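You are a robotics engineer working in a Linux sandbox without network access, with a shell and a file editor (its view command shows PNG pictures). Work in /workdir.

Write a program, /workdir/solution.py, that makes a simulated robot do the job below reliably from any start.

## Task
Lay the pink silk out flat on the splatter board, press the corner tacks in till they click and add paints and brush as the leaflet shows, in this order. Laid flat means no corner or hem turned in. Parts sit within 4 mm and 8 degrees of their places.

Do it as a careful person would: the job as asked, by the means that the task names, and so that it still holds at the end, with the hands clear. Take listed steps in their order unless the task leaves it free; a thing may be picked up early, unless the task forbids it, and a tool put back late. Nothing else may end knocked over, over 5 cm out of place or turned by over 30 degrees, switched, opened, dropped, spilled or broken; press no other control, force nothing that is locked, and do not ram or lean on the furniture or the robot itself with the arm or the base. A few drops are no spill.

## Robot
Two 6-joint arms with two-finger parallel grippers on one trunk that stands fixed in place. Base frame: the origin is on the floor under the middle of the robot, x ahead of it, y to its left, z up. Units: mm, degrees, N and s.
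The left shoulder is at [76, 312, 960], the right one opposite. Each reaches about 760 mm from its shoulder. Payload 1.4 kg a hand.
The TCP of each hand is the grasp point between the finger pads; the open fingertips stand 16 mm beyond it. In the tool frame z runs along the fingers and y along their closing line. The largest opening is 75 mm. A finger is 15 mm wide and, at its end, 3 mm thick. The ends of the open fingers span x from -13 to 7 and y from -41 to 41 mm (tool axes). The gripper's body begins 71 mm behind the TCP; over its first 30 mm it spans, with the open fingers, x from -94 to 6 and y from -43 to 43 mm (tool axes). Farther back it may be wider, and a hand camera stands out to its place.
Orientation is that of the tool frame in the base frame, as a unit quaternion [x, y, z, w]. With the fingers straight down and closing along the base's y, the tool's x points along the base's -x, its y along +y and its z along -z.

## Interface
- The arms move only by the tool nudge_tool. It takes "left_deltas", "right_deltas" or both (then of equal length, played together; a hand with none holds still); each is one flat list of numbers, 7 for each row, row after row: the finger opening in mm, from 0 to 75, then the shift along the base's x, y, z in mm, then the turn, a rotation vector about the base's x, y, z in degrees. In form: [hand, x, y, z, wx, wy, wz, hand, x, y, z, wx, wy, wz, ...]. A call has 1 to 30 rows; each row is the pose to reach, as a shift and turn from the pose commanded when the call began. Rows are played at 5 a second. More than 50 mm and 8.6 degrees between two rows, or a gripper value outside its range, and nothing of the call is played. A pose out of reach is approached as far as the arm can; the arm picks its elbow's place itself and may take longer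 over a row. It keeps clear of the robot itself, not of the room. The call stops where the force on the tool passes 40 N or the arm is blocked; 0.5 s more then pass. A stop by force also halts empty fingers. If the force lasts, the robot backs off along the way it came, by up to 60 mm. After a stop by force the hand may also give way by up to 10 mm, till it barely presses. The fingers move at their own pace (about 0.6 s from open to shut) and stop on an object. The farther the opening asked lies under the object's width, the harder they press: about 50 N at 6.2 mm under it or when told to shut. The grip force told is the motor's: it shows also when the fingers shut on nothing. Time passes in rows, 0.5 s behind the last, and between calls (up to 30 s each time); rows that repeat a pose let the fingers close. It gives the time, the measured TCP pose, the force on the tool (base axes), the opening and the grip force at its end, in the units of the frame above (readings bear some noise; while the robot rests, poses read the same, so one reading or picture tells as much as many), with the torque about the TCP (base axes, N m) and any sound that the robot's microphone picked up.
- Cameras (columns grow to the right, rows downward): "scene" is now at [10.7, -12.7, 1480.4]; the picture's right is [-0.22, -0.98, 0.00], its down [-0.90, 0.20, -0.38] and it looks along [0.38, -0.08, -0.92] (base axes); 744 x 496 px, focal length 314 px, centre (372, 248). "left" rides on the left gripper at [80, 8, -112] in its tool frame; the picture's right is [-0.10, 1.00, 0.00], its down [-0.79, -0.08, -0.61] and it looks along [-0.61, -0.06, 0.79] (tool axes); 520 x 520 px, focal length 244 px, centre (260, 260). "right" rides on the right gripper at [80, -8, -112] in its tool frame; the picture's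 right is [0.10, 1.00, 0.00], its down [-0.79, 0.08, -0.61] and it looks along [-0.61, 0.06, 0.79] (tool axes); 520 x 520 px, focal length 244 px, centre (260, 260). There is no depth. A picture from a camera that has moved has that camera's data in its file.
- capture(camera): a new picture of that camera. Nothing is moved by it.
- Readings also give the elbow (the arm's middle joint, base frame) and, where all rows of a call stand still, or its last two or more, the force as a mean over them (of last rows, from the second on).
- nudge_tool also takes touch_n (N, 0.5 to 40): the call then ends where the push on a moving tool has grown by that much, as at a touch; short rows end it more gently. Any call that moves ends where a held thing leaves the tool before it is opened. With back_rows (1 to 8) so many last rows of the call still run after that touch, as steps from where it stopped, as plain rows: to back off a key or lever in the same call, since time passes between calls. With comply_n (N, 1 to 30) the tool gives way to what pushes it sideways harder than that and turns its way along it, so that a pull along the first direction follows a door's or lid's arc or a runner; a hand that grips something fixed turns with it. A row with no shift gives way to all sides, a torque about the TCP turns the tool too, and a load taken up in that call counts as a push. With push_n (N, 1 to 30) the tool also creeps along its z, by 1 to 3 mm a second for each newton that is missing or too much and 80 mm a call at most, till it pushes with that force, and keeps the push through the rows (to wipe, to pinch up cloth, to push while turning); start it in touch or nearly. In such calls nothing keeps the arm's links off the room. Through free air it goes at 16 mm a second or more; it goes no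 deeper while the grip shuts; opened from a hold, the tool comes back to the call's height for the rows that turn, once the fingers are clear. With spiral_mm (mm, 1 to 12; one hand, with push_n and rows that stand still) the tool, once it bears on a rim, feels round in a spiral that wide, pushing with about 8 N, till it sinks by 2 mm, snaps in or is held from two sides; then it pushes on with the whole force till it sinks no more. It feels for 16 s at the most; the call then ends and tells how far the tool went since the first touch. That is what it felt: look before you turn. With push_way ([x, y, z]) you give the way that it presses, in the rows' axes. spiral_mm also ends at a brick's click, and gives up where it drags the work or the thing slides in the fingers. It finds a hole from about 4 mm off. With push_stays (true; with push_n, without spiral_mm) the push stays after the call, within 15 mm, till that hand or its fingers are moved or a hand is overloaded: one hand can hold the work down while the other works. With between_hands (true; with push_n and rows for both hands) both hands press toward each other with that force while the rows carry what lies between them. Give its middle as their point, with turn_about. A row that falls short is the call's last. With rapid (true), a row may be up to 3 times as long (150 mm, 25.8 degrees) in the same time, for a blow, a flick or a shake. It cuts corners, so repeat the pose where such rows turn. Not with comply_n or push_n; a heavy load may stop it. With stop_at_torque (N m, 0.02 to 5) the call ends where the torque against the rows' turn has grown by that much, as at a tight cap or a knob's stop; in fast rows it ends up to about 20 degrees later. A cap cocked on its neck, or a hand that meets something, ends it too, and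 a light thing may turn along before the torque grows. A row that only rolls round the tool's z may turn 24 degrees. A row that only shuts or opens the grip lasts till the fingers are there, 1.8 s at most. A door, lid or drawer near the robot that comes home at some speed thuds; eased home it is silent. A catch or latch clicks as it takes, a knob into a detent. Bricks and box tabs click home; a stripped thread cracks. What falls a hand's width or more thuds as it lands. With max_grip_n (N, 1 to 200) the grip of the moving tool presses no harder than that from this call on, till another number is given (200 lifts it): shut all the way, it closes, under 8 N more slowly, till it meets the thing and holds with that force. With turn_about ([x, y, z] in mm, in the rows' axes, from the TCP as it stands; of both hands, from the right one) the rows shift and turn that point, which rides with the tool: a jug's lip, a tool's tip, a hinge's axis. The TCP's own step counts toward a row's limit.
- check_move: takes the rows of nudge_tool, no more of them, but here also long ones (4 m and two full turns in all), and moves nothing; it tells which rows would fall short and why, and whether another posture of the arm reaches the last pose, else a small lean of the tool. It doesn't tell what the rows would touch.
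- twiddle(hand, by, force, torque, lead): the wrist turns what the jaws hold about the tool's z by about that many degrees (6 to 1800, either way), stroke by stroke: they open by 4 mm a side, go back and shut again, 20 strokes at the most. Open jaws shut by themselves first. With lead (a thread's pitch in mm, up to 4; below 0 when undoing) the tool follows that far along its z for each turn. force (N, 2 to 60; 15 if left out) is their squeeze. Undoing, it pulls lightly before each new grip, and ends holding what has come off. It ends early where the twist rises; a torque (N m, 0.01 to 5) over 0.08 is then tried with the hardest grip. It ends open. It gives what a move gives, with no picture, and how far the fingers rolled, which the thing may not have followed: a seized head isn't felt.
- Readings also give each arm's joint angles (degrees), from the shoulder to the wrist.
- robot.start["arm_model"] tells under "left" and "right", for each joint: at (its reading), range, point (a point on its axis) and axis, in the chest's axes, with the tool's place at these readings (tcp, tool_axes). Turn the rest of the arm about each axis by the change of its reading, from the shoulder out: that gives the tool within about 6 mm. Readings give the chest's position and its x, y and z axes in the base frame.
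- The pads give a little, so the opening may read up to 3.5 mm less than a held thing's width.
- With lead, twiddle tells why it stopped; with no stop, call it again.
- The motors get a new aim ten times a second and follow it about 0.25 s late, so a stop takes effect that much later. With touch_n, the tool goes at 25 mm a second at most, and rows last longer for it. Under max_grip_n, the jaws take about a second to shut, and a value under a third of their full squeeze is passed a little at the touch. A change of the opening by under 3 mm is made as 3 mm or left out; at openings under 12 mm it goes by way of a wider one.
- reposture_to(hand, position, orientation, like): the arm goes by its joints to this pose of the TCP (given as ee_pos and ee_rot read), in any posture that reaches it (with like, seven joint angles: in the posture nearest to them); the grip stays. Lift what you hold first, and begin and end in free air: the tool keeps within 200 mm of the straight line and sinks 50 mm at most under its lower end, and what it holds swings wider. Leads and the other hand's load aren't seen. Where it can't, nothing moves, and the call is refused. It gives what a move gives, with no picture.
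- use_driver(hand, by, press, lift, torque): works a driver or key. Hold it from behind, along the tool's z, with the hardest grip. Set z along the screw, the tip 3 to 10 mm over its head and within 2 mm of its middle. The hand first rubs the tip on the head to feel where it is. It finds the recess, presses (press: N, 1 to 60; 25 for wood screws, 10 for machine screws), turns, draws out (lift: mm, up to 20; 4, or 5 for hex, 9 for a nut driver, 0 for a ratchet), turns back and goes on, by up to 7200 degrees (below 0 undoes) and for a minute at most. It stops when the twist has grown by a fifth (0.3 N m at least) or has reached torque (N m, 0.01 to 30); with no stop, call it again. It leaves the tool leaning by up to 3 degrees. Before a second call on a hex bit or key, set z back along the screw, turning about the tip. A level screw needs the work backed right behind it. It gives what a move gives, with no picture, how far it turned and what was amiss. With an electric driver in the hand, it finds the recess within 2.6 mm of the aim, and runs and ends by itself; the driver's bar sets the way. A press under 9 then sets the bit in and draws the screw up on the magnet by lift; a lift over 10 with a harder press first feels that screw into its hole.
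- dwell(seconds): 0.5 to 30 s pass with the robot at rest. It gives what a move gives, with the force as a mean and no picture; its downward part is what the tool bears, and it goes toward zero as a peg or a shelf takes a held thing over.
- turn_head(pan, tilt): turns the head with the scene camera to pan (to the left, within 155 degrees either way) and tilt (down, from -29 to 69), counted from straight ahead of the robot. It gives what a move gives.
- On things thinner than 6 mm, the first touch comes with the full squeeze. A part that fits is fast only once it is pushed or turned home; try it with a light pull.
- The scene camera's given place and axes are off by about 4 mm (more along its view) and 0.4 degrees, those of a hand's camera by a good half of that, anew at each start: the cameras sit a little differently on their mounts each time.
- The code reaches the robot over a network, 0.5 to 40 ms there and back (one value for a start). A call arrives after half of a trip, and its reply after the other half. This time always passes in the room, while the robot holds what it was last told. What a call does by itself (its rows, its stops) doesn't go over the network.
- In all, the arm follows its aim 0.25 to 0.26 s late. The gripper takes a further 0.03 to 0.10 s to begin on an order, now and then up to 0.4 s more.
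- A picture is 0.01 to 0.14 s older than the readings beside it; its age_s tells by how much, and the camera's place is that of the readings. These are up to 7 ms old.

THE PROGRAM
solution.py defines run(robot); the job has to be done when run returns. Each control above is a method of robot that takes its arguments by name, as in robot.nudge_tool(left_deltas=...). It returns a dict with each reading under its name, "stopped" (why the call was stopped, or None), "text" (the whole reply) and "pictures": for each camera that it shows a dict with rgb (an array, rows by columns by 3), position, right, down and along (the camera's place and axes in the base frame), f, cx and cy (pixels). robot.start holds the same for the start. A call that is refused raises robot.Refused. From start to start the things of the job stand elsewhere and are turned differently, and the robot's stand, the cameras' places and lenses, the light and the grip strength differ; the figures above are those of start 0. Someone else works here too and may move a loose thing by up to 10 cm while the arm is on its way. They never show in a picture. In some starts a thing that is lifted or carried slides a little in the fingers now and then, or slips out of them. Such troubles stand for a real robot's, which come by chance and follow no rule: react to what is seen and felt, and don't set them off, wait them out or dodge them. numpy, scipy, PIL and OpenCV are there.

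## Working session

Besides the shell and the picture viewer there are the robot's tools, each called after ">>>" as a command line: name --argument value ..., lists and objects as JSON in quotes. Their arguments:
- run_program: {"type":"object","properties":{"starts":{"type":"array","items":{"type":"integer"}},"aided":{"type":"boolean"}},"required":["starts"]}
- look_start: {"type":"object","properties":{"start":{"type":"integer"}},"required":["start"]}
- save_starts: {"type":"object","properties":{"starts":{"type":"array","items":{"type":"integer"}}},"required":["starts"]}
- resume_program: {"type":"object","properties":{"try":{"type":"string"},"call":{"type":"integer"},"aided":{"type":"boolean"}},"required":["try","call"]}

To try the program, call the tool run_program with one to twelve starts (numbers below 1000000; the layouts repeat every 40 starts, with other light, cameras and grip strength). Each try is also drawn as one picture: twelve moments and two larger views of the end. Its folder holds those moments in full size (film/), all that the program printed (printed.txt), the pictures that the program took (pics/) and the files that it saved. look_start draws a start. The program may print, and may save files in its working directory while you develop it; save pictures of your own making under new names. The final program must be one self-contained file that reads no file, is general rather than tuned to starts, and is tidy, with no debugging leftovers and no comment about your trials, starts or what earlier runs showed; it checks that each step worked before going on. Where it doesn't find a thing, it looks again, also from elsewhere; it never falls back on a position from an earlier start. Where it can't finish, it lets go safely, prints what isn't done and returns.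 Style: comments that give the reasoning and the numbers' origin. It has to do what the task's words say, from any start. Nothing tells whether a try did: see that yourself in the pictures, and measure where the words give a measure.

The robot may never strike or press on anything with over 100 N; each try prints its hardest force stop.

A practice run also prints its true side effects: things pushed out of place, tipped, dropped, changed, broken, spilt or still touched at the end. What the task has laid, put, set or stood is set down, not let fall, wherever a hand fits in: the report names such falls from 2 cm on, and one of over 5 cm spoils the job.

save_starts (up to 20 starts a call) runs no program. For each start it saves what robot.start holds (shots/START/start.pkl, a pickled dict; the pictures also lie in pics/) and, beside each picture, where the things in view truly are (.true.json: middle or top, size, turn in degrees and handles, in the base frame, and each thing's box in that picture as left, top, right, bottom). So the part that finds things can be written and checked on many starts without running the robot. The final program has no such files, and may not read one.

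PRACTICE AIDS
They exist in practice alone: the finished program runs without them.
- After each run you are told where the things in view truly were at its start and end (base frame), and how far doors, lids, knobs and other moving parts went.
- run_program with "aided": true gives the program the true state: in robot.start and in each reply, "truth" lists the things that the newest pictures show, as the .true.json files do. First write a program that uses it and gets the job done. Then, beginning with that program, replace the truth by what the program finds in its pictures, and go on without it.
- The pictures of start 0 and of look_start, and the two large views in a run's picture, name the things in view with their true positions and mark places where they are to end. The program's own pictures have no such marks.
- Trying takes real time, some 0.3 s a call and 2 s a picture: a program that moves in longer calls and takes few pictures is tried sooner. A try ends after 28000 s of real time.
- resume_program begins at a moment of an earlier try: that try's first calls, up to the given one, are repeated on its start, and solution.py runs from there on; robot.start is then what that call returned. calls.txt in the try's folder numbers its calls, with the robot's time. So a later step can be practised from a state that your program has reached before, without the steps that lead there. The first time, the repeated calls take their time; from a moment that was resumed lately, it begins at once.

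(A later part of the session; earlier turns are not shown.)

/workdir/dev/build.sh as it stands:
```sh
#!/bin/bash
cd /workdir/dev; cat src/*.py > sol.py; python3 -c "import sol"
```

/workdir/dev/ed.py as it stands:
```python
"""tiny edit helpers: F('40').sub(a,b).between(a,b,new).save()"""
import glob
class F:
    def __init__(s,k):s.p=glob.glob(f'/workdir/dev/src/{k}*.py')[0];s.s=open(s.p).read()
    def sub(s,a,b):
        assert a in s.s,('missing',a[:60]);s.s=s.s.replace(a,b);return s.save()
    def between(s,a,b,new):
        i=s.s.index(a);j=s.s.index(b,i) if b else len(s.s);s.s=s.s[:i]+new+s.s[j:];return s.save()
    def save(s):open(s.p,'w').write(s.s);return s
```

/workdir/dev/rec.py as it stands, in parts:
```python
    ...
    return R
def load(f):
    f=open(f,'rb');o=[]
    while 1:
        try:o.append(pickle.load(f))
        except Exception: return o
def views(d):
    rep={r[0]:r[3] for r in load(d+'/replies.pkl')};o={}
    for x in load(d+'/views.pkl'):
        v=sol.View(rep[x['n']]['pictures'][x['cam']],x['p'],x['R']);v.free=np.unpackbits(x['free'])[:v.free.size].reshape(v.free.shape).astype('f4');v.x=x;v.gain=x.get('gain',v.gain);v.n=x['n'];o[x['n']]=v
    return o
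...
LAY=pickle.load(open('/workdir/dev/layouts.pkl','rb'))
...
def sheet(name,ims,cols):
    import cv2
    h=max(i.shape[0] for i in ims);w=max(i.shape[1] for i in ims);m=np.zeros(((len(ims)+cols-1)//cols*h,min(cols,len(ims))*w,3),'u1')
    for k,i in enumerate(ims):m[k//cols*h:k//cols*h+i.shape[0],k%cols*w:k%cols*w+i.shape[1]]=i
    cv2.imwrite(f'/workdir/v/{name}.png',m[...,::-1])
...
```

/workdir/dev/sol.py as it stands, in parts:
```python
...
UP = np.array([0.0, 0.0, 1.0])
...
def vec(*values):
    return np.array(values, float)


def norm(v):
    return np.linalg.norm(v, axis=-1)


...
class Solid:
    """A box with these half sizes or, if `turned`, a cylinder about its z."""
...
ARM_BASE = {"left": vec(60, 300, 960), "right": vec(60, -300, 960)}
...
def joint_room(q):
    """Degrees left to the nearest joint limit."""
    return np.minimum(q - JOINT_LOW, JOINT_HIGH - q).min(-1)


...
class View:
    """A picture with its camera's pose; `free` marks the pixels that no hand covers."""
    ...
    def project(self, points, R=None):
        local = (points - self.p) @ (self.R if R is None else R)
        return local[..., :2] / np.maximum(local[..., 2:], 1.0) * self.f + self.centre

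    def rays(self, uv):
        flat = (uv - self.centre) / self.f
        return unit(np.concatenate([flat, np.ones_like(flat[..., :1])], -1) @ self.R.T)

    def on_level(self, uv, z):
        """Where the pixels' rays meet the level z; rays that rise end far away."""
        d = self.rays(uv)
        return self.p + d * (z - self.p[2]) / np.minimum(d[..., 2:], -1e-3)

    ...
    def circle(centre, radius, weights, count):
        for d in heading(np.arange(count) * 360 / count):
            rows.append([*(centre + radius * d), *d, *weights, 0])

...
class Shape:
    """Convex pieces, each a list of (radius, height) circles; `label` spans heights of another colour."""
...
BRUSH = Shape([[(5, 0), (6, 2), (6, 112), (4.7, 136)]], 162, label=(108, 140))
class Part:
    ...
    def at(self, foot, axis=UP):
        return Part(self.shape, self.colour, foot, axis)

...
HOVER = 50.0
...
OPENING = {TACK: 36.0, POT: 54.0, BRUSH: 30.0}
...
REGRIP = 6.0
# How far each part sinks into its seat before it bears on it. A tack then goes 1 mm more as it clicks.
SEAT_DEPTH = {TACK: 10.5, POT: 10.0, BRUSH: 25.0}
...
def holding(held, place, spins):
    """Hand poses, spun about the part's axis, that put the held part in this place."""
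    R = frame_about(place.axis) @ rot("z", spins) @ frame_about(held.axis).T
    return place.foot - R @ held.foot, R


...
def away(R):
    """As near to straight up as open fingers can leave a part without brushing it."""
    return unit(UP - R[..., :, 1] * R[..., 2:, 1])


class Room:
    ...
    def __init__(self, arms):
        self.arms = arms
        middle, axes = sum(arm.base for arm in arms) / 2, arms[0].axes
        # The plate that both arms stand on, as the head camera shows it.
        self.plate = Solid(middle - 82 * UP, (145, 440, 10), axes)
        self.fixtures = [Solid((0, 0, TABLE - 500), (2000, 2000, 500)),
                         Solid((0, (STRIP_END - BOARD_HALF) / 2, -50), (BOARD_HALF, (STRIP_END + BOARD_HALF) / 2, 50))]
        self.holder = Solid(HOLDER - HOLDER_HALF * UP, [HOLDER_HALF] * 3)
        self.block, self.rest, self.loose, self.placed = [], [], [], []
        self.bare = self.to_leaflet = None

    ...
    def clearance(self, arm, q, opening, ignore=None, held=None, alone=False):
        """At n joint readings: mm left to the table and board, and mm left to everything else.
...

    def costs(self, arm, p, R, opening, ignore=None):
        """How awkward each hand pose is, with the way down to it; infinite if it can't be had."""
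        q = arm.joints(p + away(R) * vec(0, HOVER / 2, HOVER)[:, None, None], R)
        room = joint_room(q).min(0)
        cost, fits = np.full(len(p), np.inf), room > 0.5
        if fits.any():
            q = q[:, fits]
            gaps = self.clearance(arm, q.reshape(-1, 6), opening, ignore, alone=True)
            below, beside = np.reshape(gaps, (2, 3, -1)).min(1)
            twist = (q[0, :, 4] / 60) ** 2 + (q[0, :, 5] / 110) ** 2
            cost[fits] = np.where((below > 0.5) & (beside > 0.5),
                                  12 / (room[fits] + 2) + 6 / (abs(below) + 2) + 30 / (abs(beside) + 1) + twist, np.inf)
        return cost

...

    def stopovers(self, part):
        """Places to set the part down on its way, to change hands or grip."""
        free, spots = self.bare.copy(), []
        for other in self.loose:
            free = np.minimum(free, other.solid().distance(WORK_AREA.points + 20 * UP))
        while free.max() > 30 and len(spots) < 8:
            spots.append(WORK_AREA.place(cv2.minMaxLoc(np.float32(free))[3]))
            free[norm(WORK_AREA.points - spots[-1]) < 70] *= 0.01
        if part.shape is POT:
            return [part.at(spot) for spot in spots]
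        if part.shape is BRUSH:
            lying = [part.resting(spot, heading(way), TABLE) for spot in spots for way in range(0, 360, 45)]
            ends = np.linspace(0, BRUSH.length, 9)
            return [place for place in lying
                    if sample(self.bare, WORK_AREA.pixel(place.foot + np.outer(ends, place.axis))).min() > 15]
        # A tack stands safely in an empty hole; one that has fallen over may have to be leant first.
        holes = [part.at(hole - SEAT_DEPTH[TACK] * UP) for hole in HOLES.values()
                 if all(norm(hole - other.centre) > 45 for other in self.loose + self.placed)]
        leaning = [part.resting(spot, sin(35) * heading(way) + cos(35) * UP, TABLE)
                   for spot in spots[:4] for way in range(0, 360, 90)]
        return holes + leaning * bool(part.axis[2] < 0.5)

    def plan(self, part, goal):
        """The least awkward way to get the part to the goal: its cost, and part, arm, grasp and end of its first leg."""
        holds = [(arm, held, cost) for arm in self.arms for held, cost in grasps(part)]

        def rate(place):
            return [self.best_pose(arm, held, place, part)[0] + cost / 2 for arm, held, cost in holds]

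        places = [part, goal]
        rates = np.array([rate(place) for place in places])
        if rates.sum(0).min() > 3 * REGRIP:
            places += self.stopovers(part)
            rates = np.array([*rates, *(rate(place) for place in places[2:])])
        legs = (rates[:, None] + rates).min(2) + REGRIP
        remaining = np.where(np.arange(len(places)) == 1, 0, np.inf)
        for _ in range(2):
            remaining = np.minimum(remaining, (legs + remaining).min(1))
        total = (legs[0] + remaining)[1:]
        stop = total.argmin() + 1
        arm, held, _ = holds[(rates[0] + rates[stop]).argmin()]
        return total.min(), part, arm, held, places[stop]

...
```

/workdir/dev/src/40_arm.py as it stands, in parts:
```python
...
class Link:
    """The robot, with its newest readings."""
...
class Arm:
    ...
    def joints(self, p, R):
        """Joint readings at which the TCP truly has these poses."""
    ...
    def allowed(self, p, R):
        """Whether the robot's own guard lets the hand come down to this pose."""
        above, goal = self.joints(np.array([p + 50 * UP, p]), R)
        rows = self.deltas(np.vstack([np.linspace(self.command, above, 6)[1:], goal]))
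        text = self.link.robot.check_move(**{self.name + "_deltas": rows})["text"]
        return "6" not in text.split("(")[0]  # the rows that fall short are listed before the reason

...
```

```bash
cd /workdir; dev/o 017_start26 200 | head -12; grep -n capture runs/017_start26/calls.txt | head -24 | cut -c1-60 | tr '\n' ' '; python3 dev/pic.py a 017_start33 3 1 171 run=017_start26 32-45 only=left
```

```text
== 017_start26
[42 69s] found <tack [198.4 432.8 0.7] tilt 1@-141 q0.99 err [-0.6 -1.2 1.7] t0>
[42 69s] found <tack [151.5 314.6 0.4] tilt 1@-135 q0.94 err [-0.5 -0.4 1.4] t0>
[42 69s] found <tack [13.8 308.4 1. ] tilt 1@139 q0.94 err [-0.2 -0.6 2. ] t0>
[42 69s] found <brush [5.7 450.2 -4.7] tilt 90@-15 q1.00 err [0.7 -0.8 1.3] t90>
[42 69s] found <yellow pot [45.3 373.4 0.7] tilt 0@-112 q0.87 err [-0.7 -0.6 0.7] t0>
[42 69s] found <black pot [81. 276.4 -0.2] tilt 0@81 q0.75 err [-0. -0.6 -0.2] t0>
[42 69s] found <blue pot [-31.3 517.5 -0.4] tilt 0@7 q0.87 err [-0.3 -0.5 -0.4] t0>
[42 69s] plan 9.63 left 35.0 <tack [198.4 432.8 0.7] tilt 1@-141 q0.99 err [-0.6 -1.2 1.7] t0> [131. -95. 9.] [0. 0. 1.]
[46 76s] before pick <tack [196.9 433.1 0.7] tilt 1@171 q0.84 err [-2.1 -0.9 1.7] t0> [-1.4 -0. 0.1]
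[48 77s] before pick <tack [197.9 434.1 1. ] tilt 2@170 q0.94 err [-1.1 0.1 2. ] t0> [1.3 1. 0.3]
[53 81s] gripped 15.4 [1.1 -0.3 0.5] <tack [197.9 434.1 1. ] tilt 2@170 q0.99 err [-2.1 0.1 1. ] t1>
4:4 8.0 s capture 5:5 8.7 s capture 7:7 14.2 s capture 9:9 16.2 s capture 11:11 18.9 s capture 13:13 21.0 s capture 15:15 23.9 s capture 17:17 28.2 s capture 20:20 37.3 s capture 22:22 39.3 s capture 24:24 41.6 s capture 26:26 43.3 s capture 28:28 46.1 s capture 30:30 49.6 s capture 32:32 55.5 s capture 34:34 59.2 s capture 36:36 62.1 s capture 38:38 64.4 s capture 40:40 66.5 s capture 42:42 68.8 s capture 46:46 76.1 s capture 48:48 76.9 s capture 59:59 92.2 s capture 60:60 92.4 s capture 
```

View /workdir/v/a.png

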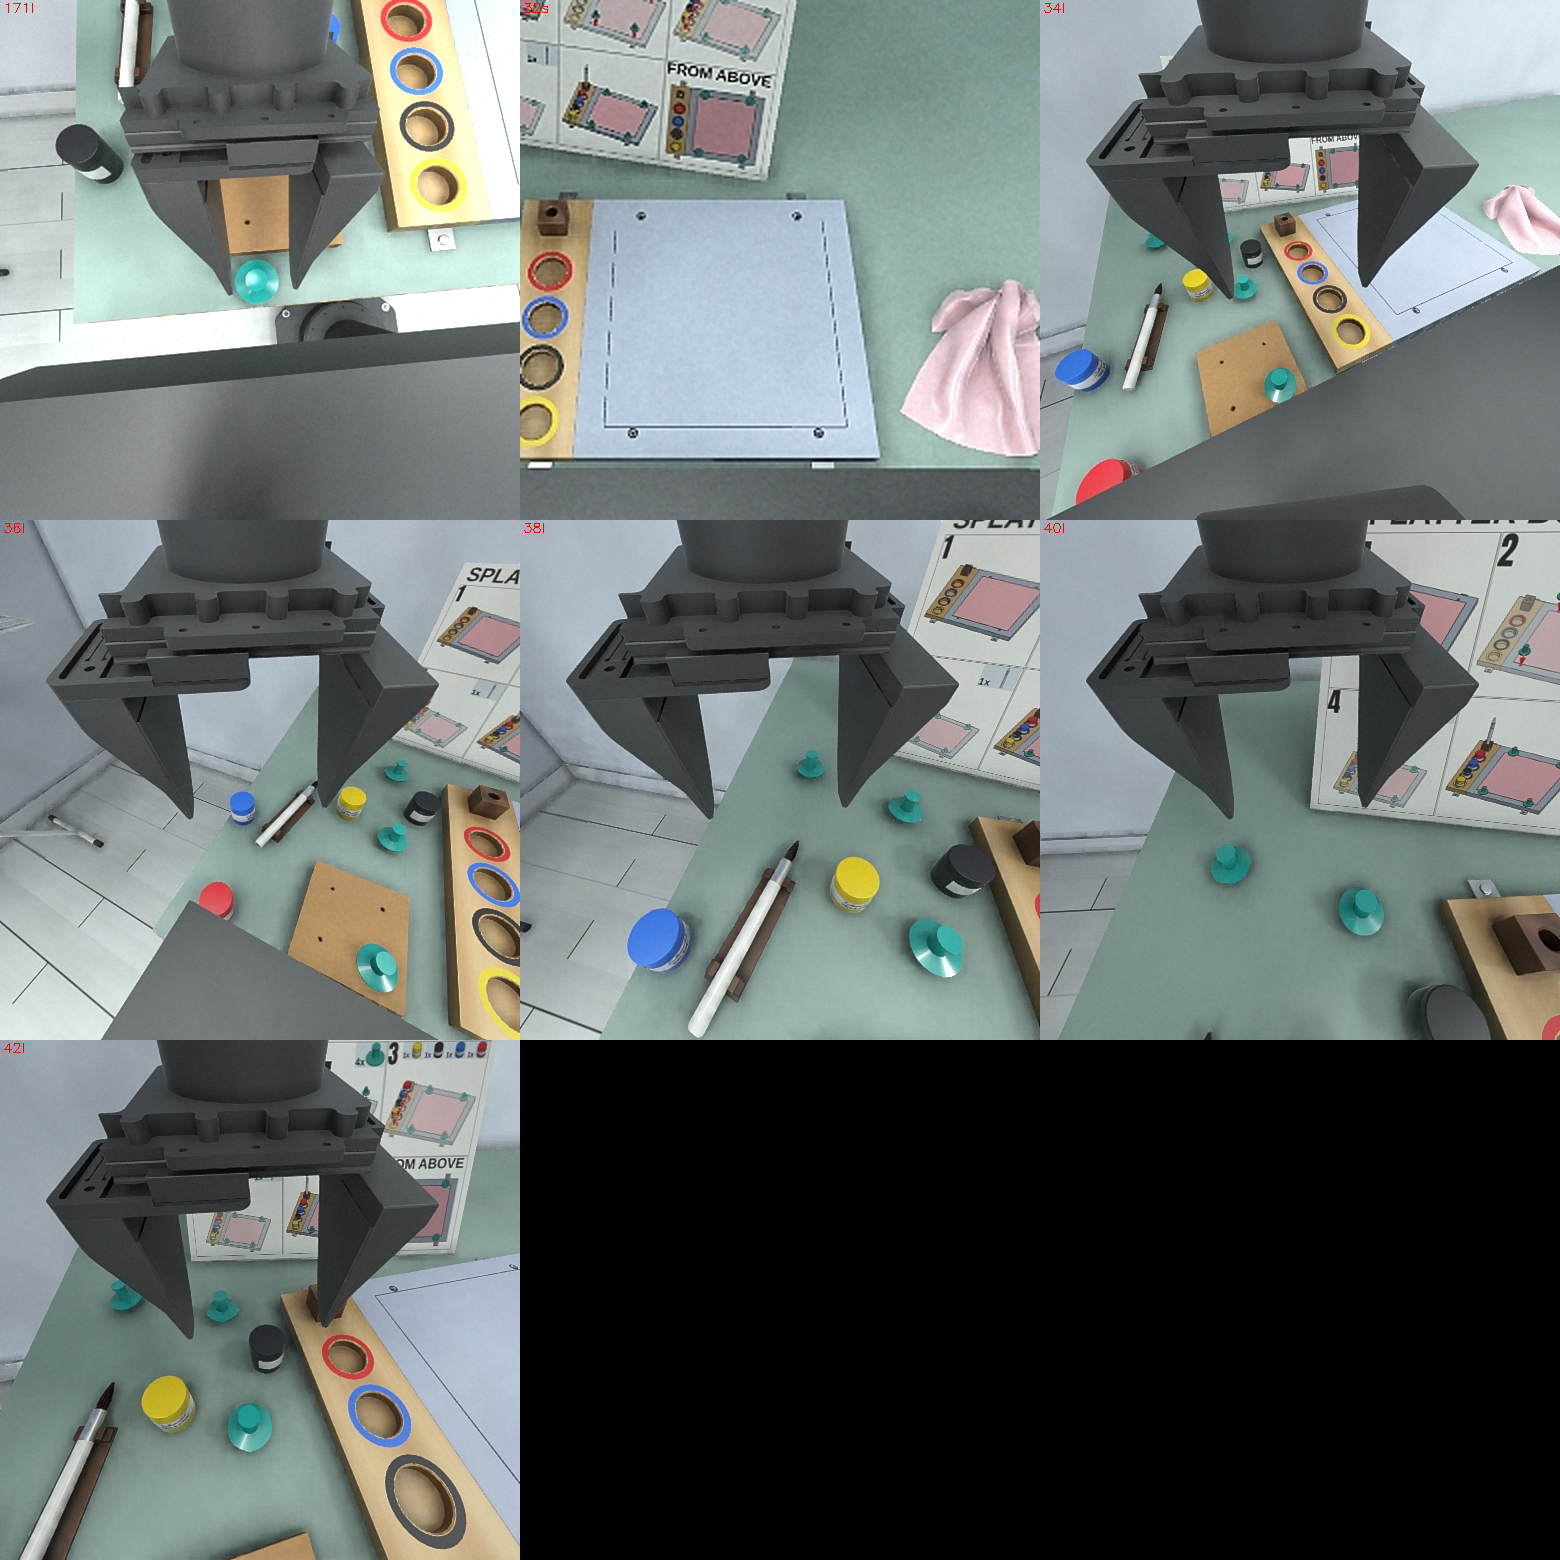

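```bash
cd /workdir; cat > /tmp/p.py <<'E'
import sys; sys.path.insert(0,'/workdir/dev')
import rec,sol,numpy as np,cv2
from sol import *
ims=[]
for run,k,ns in(('017_start33',33,(171,)),('017_start26',26,(32,34,36)),('017_start8',8,(34,36))):
    V=rec.views('/workdir/runs/'+run);B=rec.LAY[k][0]
    for n in ns:
        v=V[n];im=v.rgb.copy()
        for x,z,c in((145,888,(255,0,0)),(145,868,(255,255,0)),(205,888,(0,255,0))):
            P=np.vstack([np.linspace((x,-440,z),(x,440,z),300),np.linspace((x,440,z),(0,440,z),50)])-B
            P=P[(P-v.p)@v.R[:,2]>5]
            for u in v.project(P):cv2.circle(im,tuple(np.round(u).astype(int)),1,c,-1)
        print(n,v.p+B);ims.append(im[::-1,::-1] if im.shape[1]==520 else im[:,100:620])
rec.sheet('a',ims,3)
E
python3 /tmp/p.py
```

```text
171 [199.6 278.3 969.6]
32 [  22.7    4.9 1493.8]
34 [ 109.6  287.7 1061.8]
36 [ 131.7  352.6 1057.9]
34 [191.5 281.2 985.3]
36 [202.1 373.4 984.7]
```

View /workdir/v/a.png

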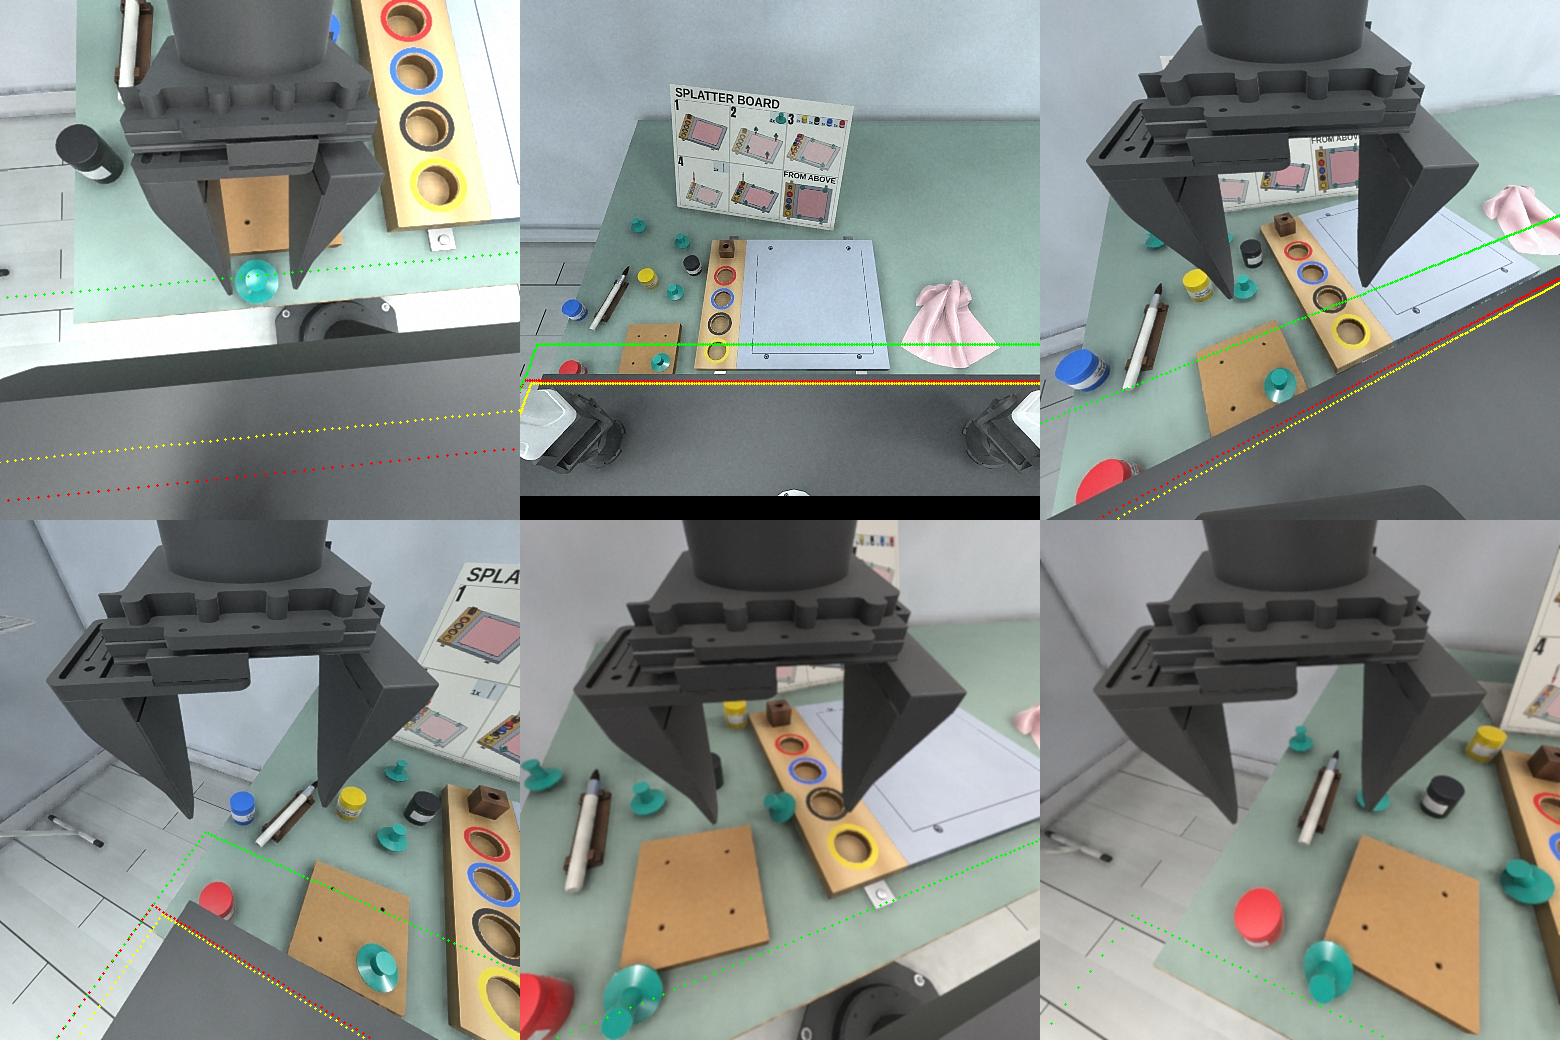

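```bash
cd /workdir; cat > /tmp/p.py <<'E'
import sys; sys.path.insert(0,'/workdir/dev')
import rec,sol,numpy as np,cv2
from sol import *
def ray(run,k,n,uv,rot_=True):
    v=rec.views('/workdir/runs/'+run)[n];uv=519-vec(*uv) if rot_ else vec(*uv);B=rec.LAY[k][0]
    print(run,n,[ (v.on_level(uv,z-760)+B).round(0).tolist() for z in (800,840,860,880,890,900)])
ray('017_start33',33,171,(260,345));ray('017_start33',33,171,(260,378));ray('017_start33',33,171,(40,366))
ray('017_start26',26,32,(360,373.5),0)
ray('017_start26',26,34,(300,381));ray('017_start26',26,36,(190,381));ray('017_start26',26,36,(400,505));ray('017_start26',26,36,(110,515))
ray('017_start26',26,32,(24,374),0);ray('017_start26',26,32,(720,374),0)
E
python3 /tmp/p.py; python3 dev/pic.py a 017_start26 1 2 32:0,250,744,496
```

```text
017_start33 171 [[164.0, 280.0, 800.0], [172.0, 280.0, 840.0], [177.0, 280.0, 860.0], [181.0, 279.0, 880.0], [183.0, 279.0, 890.0], [185.0, 279.0, 900.0]]
017_start33 171 [[143.0, 282.0, 800.0], [157.0, 281.0, 840.0], [163.0, 281.0, 860.0], [170.0, 280.0, 880.0], [173.0, 280.0, 890.0], [176.0, 280.0, 900.0]]
017_start33 171 [[164.0, 426.0, 800.0], [172.0, 391.0, 840.0], [176.0, 374.0, 860.0], [181.0, 356.0, 880.0], [183.0, 348.0, 890.0], [185.0, 339.0, 900.0]]
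017_start26 32 [[176.0, 25.0, 800.0], [167.0, 23.0, 840.0], [163.0, 23.0, 860.0], [158.0, 22.0, 880.0], [156.0, 22.0, 890.0], [154.0, 22.0, 900.0]]
017_start26 34 [[172.0, 215.0, 800.0], [162.0, 226.0, 840.0], [157.0, 232.0, 860.0], [153.0, 237.0, 880.0], [150.0, 240.0, 890.0], [148.0, 243.0, 900.0]]
017_start26 36 [[171.0, 454.0, 800.0], [165.0, 438.0, 840.0], [162.0, 430.0, 860.0], [159.0, 422.0, 880.0], [157.0, 418.0, 890.0], [156.0, 415.0, 900.0]]
017_start26 36 [[168.0, 260.0, 800.0], [162.0, 274.0, 840.0], [160.0, 282.0, 860.0], [157.0, 289.0, 880.0], [155.0, 292.0, 890.0], [154.0, 296.0, 900.0]]
017_start26 36 [[70.0, 451.0, 800.0], [80.0, 435.0, 840.0], [85.0, 428.0, 860.0], [89.0, 420.0, 880.0], [92.0, 416.0, 890.0], [94.0, 413.0, 900.0]]
017_start26 32 [[174.0, 656.0, 800.0], [166.0, 619.0, 840.0], [161.0, 600.0, 860.0], [157.0, 581.0, 880.0], [155.0, 572.0, 890.0], [152.0, 562.0, 900.0]]
017_start26 32 [[176.0, -656.0, 800.0], [167.0, -618.0, 840.0], [162.0, -599.0, 860.0], [158.0, -580.0, 880.0], [156.0, -570.0, 890.0], [153.0, -561.0, 900.0]]
```

View /workdir/v/a.png

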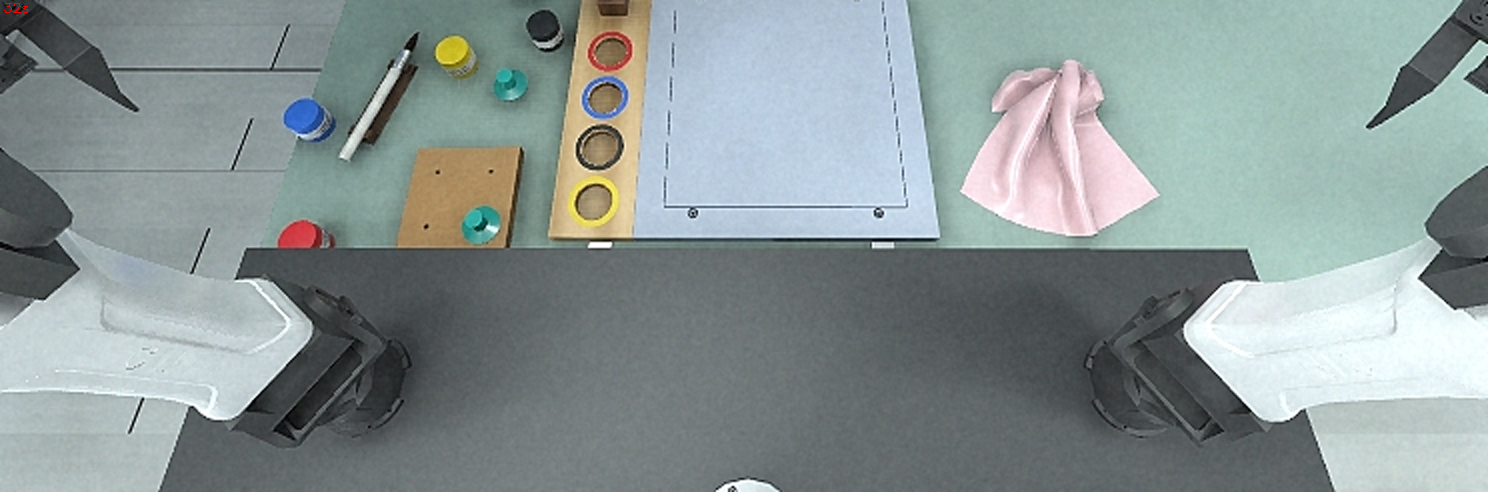

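```bash
cd /workdir; cat > /tmp/p.py <<'E'
import sys; sys.path.insert(0,'/workdir/dev')
import rec,sol,numpy as np,cv2
from sol import *
V=rec.views('/workdir/runs/017_start26');B=rec.LAY[26][0]
def tri(*o):
    M=[np.eye(3)-np.outer(*[v.rays(vec(*u))]*2) for v,u in o];return np.linalg.solve(sum(M),sum(m@v.p for m,(v,u) in zip(M,o)))+B
print(tri((V[32],(122,373.5)),(V[36],(519-190,519-381))))
for z in (860,880,890):print(V[32].on_level(vec(122,373.5),z-760)+B,V[32].on_level(vec(623.5,373.5),z-760)+B)
R=rec.load('/workdir/runs/017_start26/replies.pkl');p=R[32][3]['pictures']['scene'];v=View(p);print(v.p,[v.on_level(vec(122,373.5),z) for z in (860,880,890)])
R=rec.load('/workdir/runs/017_start33/replies.pkl');p=R[171][3]['pictures']['left'];v=View(p);print(v.p)
p=R[32][3]['pictures']['scene'];print(p['position'],rec.views('/workdir/runs/017_start33')[32].p+rec.LAY[33][0])
E
python3 /tmp/p.py
```

```text
[160.7 427.3 867.4]
[162.1 432.3 860. ] [ 163.  -432.2  860. ]
[157.7 418.8 880. ] [ 158.5 -418.5  880. ]
[155.5 412.1 890. ] [ 156.3 -411.6  890. ]
[  23.6   -0.1 1491. ] [array([163.7, 428.2, 860. ]), array([159.2, 414.6, 880. ]), array([157. , 407.8, 890. ])]
[192.  276.1 965.5]
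[  23.5    0.1 1490.8] [  24.     3.4 1486.3]
```

```bash
cd /workdir/dev; python3 - <<'E'
from ed import F
F('50').sub('''        # The plate that both arms stand on, as the head camera shows it.
        self.plate = Solid(middle - 82 * UP, (145, 440, 10), axes)
''','''        # The plate that both arms stand on, as the head's and the hands' cameras show it.
        self.plate = Solid(middle + axes @ (-60, 0, -130), (160, 428, 40), axes)
''').between('''    def costs(self''','''    def stopovers''','''    def costs(self, arm, p, R, opening, ignore=None, spare=SPARE):
        """How awkward each hand pose is, with the way down to it; infinite if it can't be had."""
        q = arm.joints(p + away(R) * vec(0, HOVER / 2, HOVER)[:, None, None], R)
        room = joint_room(q).min(0) - spare
        cost, fits = np.full(len(p), np.inf), room > 0
        if fits.any():
            q = q[:, fits]
            gaps = self.clearance(arm, q.reshape(-1, 6), opening, ignore, alone=True)
            below, beside = np.reshape(gaps, (2, 3, -1)).min(1) - spare
            twist = (q[0, :, 4] / 60) ** 2 + (q[0, :, 5] / 110) ** 2
            cost[fits] = np.where((below > 0) & (beside > 0),
                                  12 / (room[fits] + 2) + 6 / (abs(below) + 2) + 30 / (abs(beside) + 1) + twist, np.inf)
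        return cost

    def best_pose(self, arm, held, place, ignore=None, ask=False):
        """The least awkward hand pose that has the held part in this place: cost, position, axes.

        With `ask` the hand is about to go there. The part never sits quite as planned, so it may use up the margins.
        """
        p, R = holding(held, place, np.arange(0, 360, 5 if ask else 10))
        cost = self.costs(arm, p, R, OPENING[held.shape], ignore)
        if ask:
            cost = np.minimum(cost, 100 + self.costs(arm, p, R, OPENING[held.shape], ignore, -MARGIN))
        # The robot keeps farther from its own plate than it need, so it has the last word.
        while ask and cost.min() < np.inf and not arm.allowed(p[cost.argmin()], R[cost.argmin()]):
            cost[cost.argmin()] = np.inf
        return cost.min(), p[cost.argmin()], R[cost.argmin()]

''').between('''        def rate(place):''','''        remaining = np.where''','''        def rate(places, lift=0.0):
            places = [place.at(place.foot + lift * UP, place.axis) for place in places]
            return [[self.best_pose(arm, held, place, part)[0] + cost / 2 for arm, held, cost in holds]
                    for place in places]

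        places = [part, goal]
        take = put = rate(places)
        if np.sum(take, 0).min() > 3 * REGRIP:
            places += self.stopovers(part)
            take = take + rate(places[2:])
            # Leaning fingers meet the table just before the thin brush does, which is near enough to let it go.
            put = put + rate(places[2:], 2.5) if part.shape is BRUSH else take
        take, put = np.array(take), np.array(put)
        legs = (take[:, None] + put).min(2) + REGRIP
''').sub('holds[(rates[0] + rates[stop]).argmin()]','holds[(take[0] + put[stop]).argmin()]').sub('''# How far each part sinks''','''# The joint limits and the balls that stand for the hand have this margin (degrees, mm); plans keep a little more.
MARGIN, SPARE = 3.0, 0.5
# How far each part sinks''')
s=open('rec.py').read()
s=s.replace("def load(f):",'''sol.Shape.__reduce__=lambda s:{id(sol.TACK):'TACK',id(sol.POT):'POT',id(sol.BRUSH):'BRUSH'}[id(s)]
sol.Link.__getstate__=lambda s:dict(s.__dict__,robot=None)
def snap(o):
    pickle.dump(o,open(f'snap{R.n}.pkl','wb'))
def restore(run,n,robot=None):
    o=pickle.load(open(f'/workdir/runs/{run}/snap{n}.pkl','rb'))
    if robot:o.robot.link.robot=robot;robot.n=n
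    return o
def load(f):''')
open('rec.py','w').write(s)
E
./build.sh; nproc; ../dev/o 017_start0 200 | grep "plan" | tail -1; seq 0 39 | xargs -P 8 -n 5 python3 t_plan.py | sort -n
```

```text
2
[379 439s] plan 33.68 left 100.0 <brush [66.7 471.7 -6.3] tilt 90@-12 q0.97 err [0.7 -0.3 -0.3] t90> [54. 348. -14.] [-0. -1. 0.]
0 163s  |tea r45(11) |tea l40(12) |tea r50(12) |tea l60(12) |red l25(10) |yel l10(10) |blu l30(10) |bla l40(11) |whi l95(35) l85
1 32s  |tea r45(11) |tea l20(10) |tea l45(11) |tea l25(9) |bla l10(10) |red l20(11) |yel l10(10) |blu l25(10) |whi l85(18)
2 30s  |tea r50(13) |tea l10(10) |tea l35(11) |tea l35(12) |bla l10(10) |red l10(10) |yel l0(11) |blu l50(16) |whi l90(23)
3 118s  |tea r45(11) |tea l20(9) |tea l40(11) |tea XXXX |red l20(10) |yel l15(10) |bla l35(11) |blu l35(11) |whi XXXX
4 38s  |tea l10(19) r45 |tea l35(12) |tea l40(11) |tea l40(10) |bla l10(10) |red l20(10) |yel l40(12) |blu l45(12) |whi l90(24)
5 42s  |tea r35(16) |tea r40(11) |tea r5(25) l50 |tea l10(9) |yel l15(10) |red l25(11) |blu l15(11) |bla l20(10) |whi l85(18)
6 206s  |tea r45(11) |tea l15(9) |tea l40(14) |tea l30(10) |red l10(10) |blu l10(10) |bla l10(10) |yel l50(15) |whi l90(34) l85
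7 34s  |tea r50(11) |tea r5(11) |tea r40(11) |tea l55(12) |bla l10(10) |blu l10(10) |red l25(10) |yel l50(13) |whi l85(18)
8 30s  |tea l50(17) |tea l5(12) |tea l40(11) |tea l10(9) |red l10(11) |bla l10(9) |blu l10(10) |yel l45(17) |whi l85(18)
9 28s  |tea l40(25) |tea l35(11) |tea r45(10) |tea l0(11) |yel l0(10) |bla l10(11) |red l10(10) |blu l15(10) |whi l85(18)
10 28s  |tea r55(13) |tea l15(9) |tea l50(12) |bla l10(9) |yel l10(11) |blu l10(10) |red l25(10) |whi l85(18)
11 34s  |tea r50(11) |tea l40(15) |tea r45(11) |tea l10(10) |bla l10(9) |red l25(10) |yel l35(11) |blu l30(11) |whi l90(19)
12 34s  |tea r45(10) |tea l35(10) |tea l50(20) |tea l35(9) |blu l15(9) |bla l10(11) |yel l20(10) |red l25(10) |whi l90(19)
13 32s  |tea r35(13) |tea r5(11) |tea l45(12) |tea l10(10) |blu l10(10) |yel l25(11) |bla l25(11) |red l30(10) |whi l85(18)
14 170s  |tea r50(12) |tea r5(10) |tea l45(11) |tea l10(9) |bla l10(10) |blu l10(10) |red l25(10) |yel l55(13) |whi l110(38) l85
15 32s  |tea l50(12) |tea r15(13) |tea l50(11) |tea l10(9) |bla l0(10) |blu l10(10) |yel l20(13) |red l50(16) |whi l85(19)
16 40s  |tea r40(16) |tea l20(11) |tea l-35(15) |tea l10(9) |yel l5(10) |blu l10(10) |red l10(10) |bla l0(12) |whi l85(18)
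17 48s  |tea r45(12) |tea l10(10) |tea r45(11) |tea l10(9) |bla l10(9) |blu l10(10) |yel l0(11) |red XXXX |whi l85(19)
18 33s  |tea r50(13) |tea l35(13) |tea l40(11) |tea l5(10) |red l10(11) |blu l40(11) |yel l25(10) |bla l35(11) |whi l85(18)
19 34s  |tea r45(13) |tea l-15(12) |tea l45(12) |tea l10(9) |bla l5(10) |yel l0(11) |red l15(10) |blu l50(15) |whi l85(19)
20 179s  |tea l20(23) r45 |tea l20(9) |tea r50(13) |tea l10(9) |blu l10(10) |bla l10(10) |yel l25(11) |red l40(12) |whi l110(37) l85
21 28s  |tea r45(11) |tea l25(10) |tea r45(12) |tea l10(9) |blu l10(9) |yel l20(10) |red l20(10) |bla l40(12) |whi l85(18)
22 34s  |tea l50(14) |tea l15(13) |tea XXXX |tea l10(9) |yel l10(10) |blu l10(9) |bla l10(10) |red l20(10) |whi l90(20)
23 111s  |tea l20(22) r45 |tea l20(9) |tea l45(10) |tea l20(9) |blu l10(9) |red l20(10) |yel l45(13) |bla l30(11) |whi l110(37) l90
24 8s  |tea r60(13) |tea l25(10) |tea r45(11) |tea l10(9) |red l15(11) |blu l20(11) |bla l20(10) |yel l45(13) |whi l85(18)
25 26s  |tea l55(15) |tea l10(11) |tea l40(10) |tea l35(10) |bla l10(9) |blu l10(10) |yel l40(12) |red l35(11) |whi l85(18)
26 38s  |tea r45(13) |tea l0(11) |tea l45(11) |tea l0(11) |red l0(13) |blu l10(10) |yel l0(11) |bla l0(11) |whi l85(19)
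27 39s  |tea r45(10) |tea l20(9) |tea l-35(18) |tea l15(9) |red l10(11) |bla l10(10) |blu l10(11) |yel l0(10) |whi l85(18)
28 198s  |tea l50(17) |tea l10(10) |tea l45(11) |tea l45(11) |red l10(10) |blu l10(10) |yel l10(9) |bla l35(11) |whi l90(25)
29 33s  |tea r50(14) |tea l-25(14) |tea r40(10) |tea l0(11) |bla l10(10) |blu l10(10) |yel l0(12) |red l15(10) |whi l85(19)
30 199s  |tea r40(12) |tea r40(14) |tea r45(10) |tea l35(10) |bla l10(10) |blu l10(10) |red l30(12) |yel l35(12) |whi l90(33) l85
31 32s  |tea r45(13) |tea l20(11) |tea l40(11) |tea r15(10) |yel l10(10) |red l15(10) |blu l45(15) |bla l30(11) |whi l85(18)
32 40s  |tea r45(10) |tea r50(13) |tea r45(11) |tea l10(9) |bla l10(9) |yel l20(11) |blu l20(10) |red XXXX |whi l85(18)
33 35s  |tea r45(12) |tea l20(12) |tea l40(13) |tea XXXX |bla l10(9) |blu l5(10) |red l15(10) |yel l0(11) |whi l85(19)
34 29s  |tea r40(11) |tea l10(10) |tea l50(13) |tea l10(9) |bla l10(10) |blu l10(10) |red l10(10) |yel l0(12) |whi l85(18)
35 38s  |tea l35(15) |tea l0(11) |tea r45(11) |tea l0(11) |bla l-15(12) |red l10(10) |yel l0(11) |blu l10(10) |whi l85(19)
36 44s  |tea l10(20) r40 |tea l45(11) |tea r45(10) |tea l30(9) |bla l10(10) |red l25(11) |yel l20(11) |blu l35(11) |whi l85(18)
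37 36s  |tea l40(13) |tea l0(12) |tea l40(11) |tea l-35(15) |red l10(10) |yel l0(11) |bla l0(11) |blu l20(11) |whi l85(19)
38 213s  |tea r40(11) |tea r15(11) |tea l50(12) |tea l25(9) |red l25(11) |blu l15(10) |bla l15(10) |yel l55(14) |whi l95(59) XXXX
39 15s  |tea r60(15) |tea l25(10) |tea r50(13) |tea l10(9) |red l15(10) |yel l10(10) |blu l20(10) |bla l45(12) |whi l85(18)
```

```bash
cd /workdir/dev; python3 - <<'E'
import rec
from sol import *
for k in (3,38,14,20,23,22,33):
    B,T=rec.LAY[k];print(k,B)
    print('   ',[(t['name'][:9],(vec(*t['centre'])-B).astype(int).tolist(),t.get('tilt'),round(t['yaw']),int(norm((t['centre']-ARM_BASE['left'])[:2]))) for t in T if 'centre' in t and ('tack' in t['name'] or 'brush' in t['name'])])
print(sorted((int(norm((t['centre']-ARM_BASE['left'])[:2])),k) for k in range(40) for t in rec.LAY[k][1] if 'white' in t['name'])[-12:])
print(sorted((int(norm((t['centre']-ARM_BASE['left'])[:2])),k,t['tilt']) for k in range(40) for t in rec.LAY[k][1] if 'silk tack' in t['name'] and t['tilt']>20)[-22:])
E
../dev/o 017_start22 200 | grep found | head -4;../dev/o 017_start33 200 | grep found | head -4; grep -h "found <tack" ../runs/01[67]*/out.txt | grep -o "tilt [0-9][0-9]*@[-0-9]*" | awk -F'[ @]' '$2>20' | tr '\n' ' '
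```

```text
3 [500. -40. 760.]
    [('white spl', [67, 450, -6], 90, -73, 518), ('silk tack', [-165, 451, -1], 0, -41, 296), ('silk tack', [-202, 331, -1], 0, -117, 238), ('silk tack', [36, 253, -3], 40, -102, 483), ('silk tack', [-6, 328, -1], 0, -62, 434), ('tack bloc', [-110, 345, -11], 0, -90, 330), ('brush res', [61, 449, -13], 0, -73, 512)]
38 [ 500. -140.  760.]
    [('white spl', [68, 451, -6], 90, -95, 508), ('silk tack', [-39, 264, -4], 35, 0, 437), ('silk tack', [107, 366, -1], 0, 18, 551), ('silk tack', [-146, 269, -1], 0, -67, 340), ('silk tack', [49, 268, -4], 35, -134, 518), ('tack bloc', [-110, 345, -11], 0, -90, 343), ('brush res', [62, 453, -13], 0, -95, 502)]
14 [500. -40. 760.]
    [('white spl', [115, 486, -6], 90, -98, 573), ('silk tack', [-66, 496, -1], 0, -18, 405), ('silk tack', [-5, 357, -1], 0, -31, 435), ('silk tack', [-100, 254, -3], 40, -107, 350), ('silk tack', [-195, 359, -1], 0, -85, 245), ('tack bloc', [-110, 345, -11], 0, -90, 330), ('brush res', [109, 488, -13], 0, -98, 568)]
20 [500. -40. 760.]
    [('white spl', [105, 478, -6], 90, -93, 562), ('silk tack', [42, 346, -1], 0, 174, 482), ('silk tack', [-34, 497, -1], 0, -72, 435), ('silk tack', [-79, 253, -3], 41, -75, 371), ('silk tack', [-6, 267, -4], 35, 55, 440), ('tack bloc', [-110, 345, -11], 0, -90, 330), ('brush res', [99, 479, -13], 0, -93, 556)]
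23 [500. -40. 760.]
    [('white spl', [124, 440, -6], 90, -82, 572), ('silk tack', [74, 327, -1], 0, 154, 514), ('silk tack', [-106, 494, -1], 0, 161, 367), ('silk tack', [-119, 256, -4], 36, 106, 331), ('silk tack', [-38, 476, -1], 0, -172, 424), ('tack bloc', [-110, 345, -11], 0, -90, 330)]
22 [450. -40. 760.]
    [('white spl', [56, 463, -6], 90, -80, 462), ('silk tack', [-196, 425, -1], 0, 93, 211), ('silk tack', [-181, 307, -4], 35, -21, 211), ('silk tack', [-115, 268, -5], 113, -15, 284), ('silk tack', [1, 314, -1], 0, 94, 391), ('tack bloc', [-110, 345, -11], 0, -90, 280), ('brush res', [50, 462, -13], 0, -80, 456)]
33 [400. -90. 760.]
    [('white spl', [74, 474, -6], 90, -95, 422), ('silk tack', [-167, 448, -1], 0, -2, 182), ('silk tack', [-63, 254, -3], 40, 26, 308), ('silk tack', [90, 253, -3], 40, -168, 451), ('silk tack', [-191, 369, -1], 0, -78, 150), ('tack bloc', [-110, 345, -11], 0, -90, 234), ('brush res', [68, 475, -13], 0, -95, 416)]
[(462, 22), (475, 2), (476, 6), (482, 30), (483, 28), (484, 4), (507, 0), (508, 38), (518, 3), (562, 20), (572, 23), (573, 14)]
[(371, 20, 41), (378, 30, 35), (385, 0, 40), (389, 31, 41), (392, 34, 41), (402, 37, 41), (409, 6, 35), (409, 18, 41), (410, 16, 38), (430, 10, 39), (431, 36, 35), (437, 15, 35), (437, 38, 35), (440, 20, 35), (443, 27, 39), (447, 12, 38), (451, 33, 40), (477, 5, 41), (483, 3, 40), (506, 25, 35), (518, 38, 35), (561, 0, 35)]
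[42 68s] found <tack [0.6 314. -0.4] tilt 1@71 q0.93 err [-0.4 -0. 0.6] t0>
[42 68s] found <tack [-180.4 306.4 -4. ] tilt 34@174 q0.88 err [0.6 -0.6 0. ] t35>
[42 68s] found <tack [-196. 424.3 0. ] tilt 2@-67 q0.86 err [0. -0.7 1. ] t0>
[42 68s] found <tack [-115.1 267.7 -4.1] tilt 114@-89 q0.79 err [-0.1 -0.3 0.9] t113>
[42 69s] found <tack [-63.4 253.8 -3.1] tilt 39@90 q0.96 err [-0.4 -0.2 -0.1] t40>
[42 69s] found <tack [91.1 252.2 -4.1] tilt 41@93 q0.92 err [1.1 -0.8 -1.1] t40>
[42 69s] found <tack [-167.4 444.6 0.7] tilt 24@-92 q0.98 err [-0.4 -3.4 1.7] t0>
[42 69s] found <tack [-190.5 368.2 1. ] tilt 3@-65 q1.00 err [0.5 -0.8 2. ] t0>
tilt 35@100 tilt 39@91 tilt 41@91 tilt 35@99 tilt 40@90 tilt 35@174 tilt 35@100 tilt 40@91 tilt 34@174 tilt 114@-89 tilt 39@90 tilt 41@93 tilt 24@-92 tilt 35@178 tilt 40@92 tilt 40@90 tilt 37@174 
```

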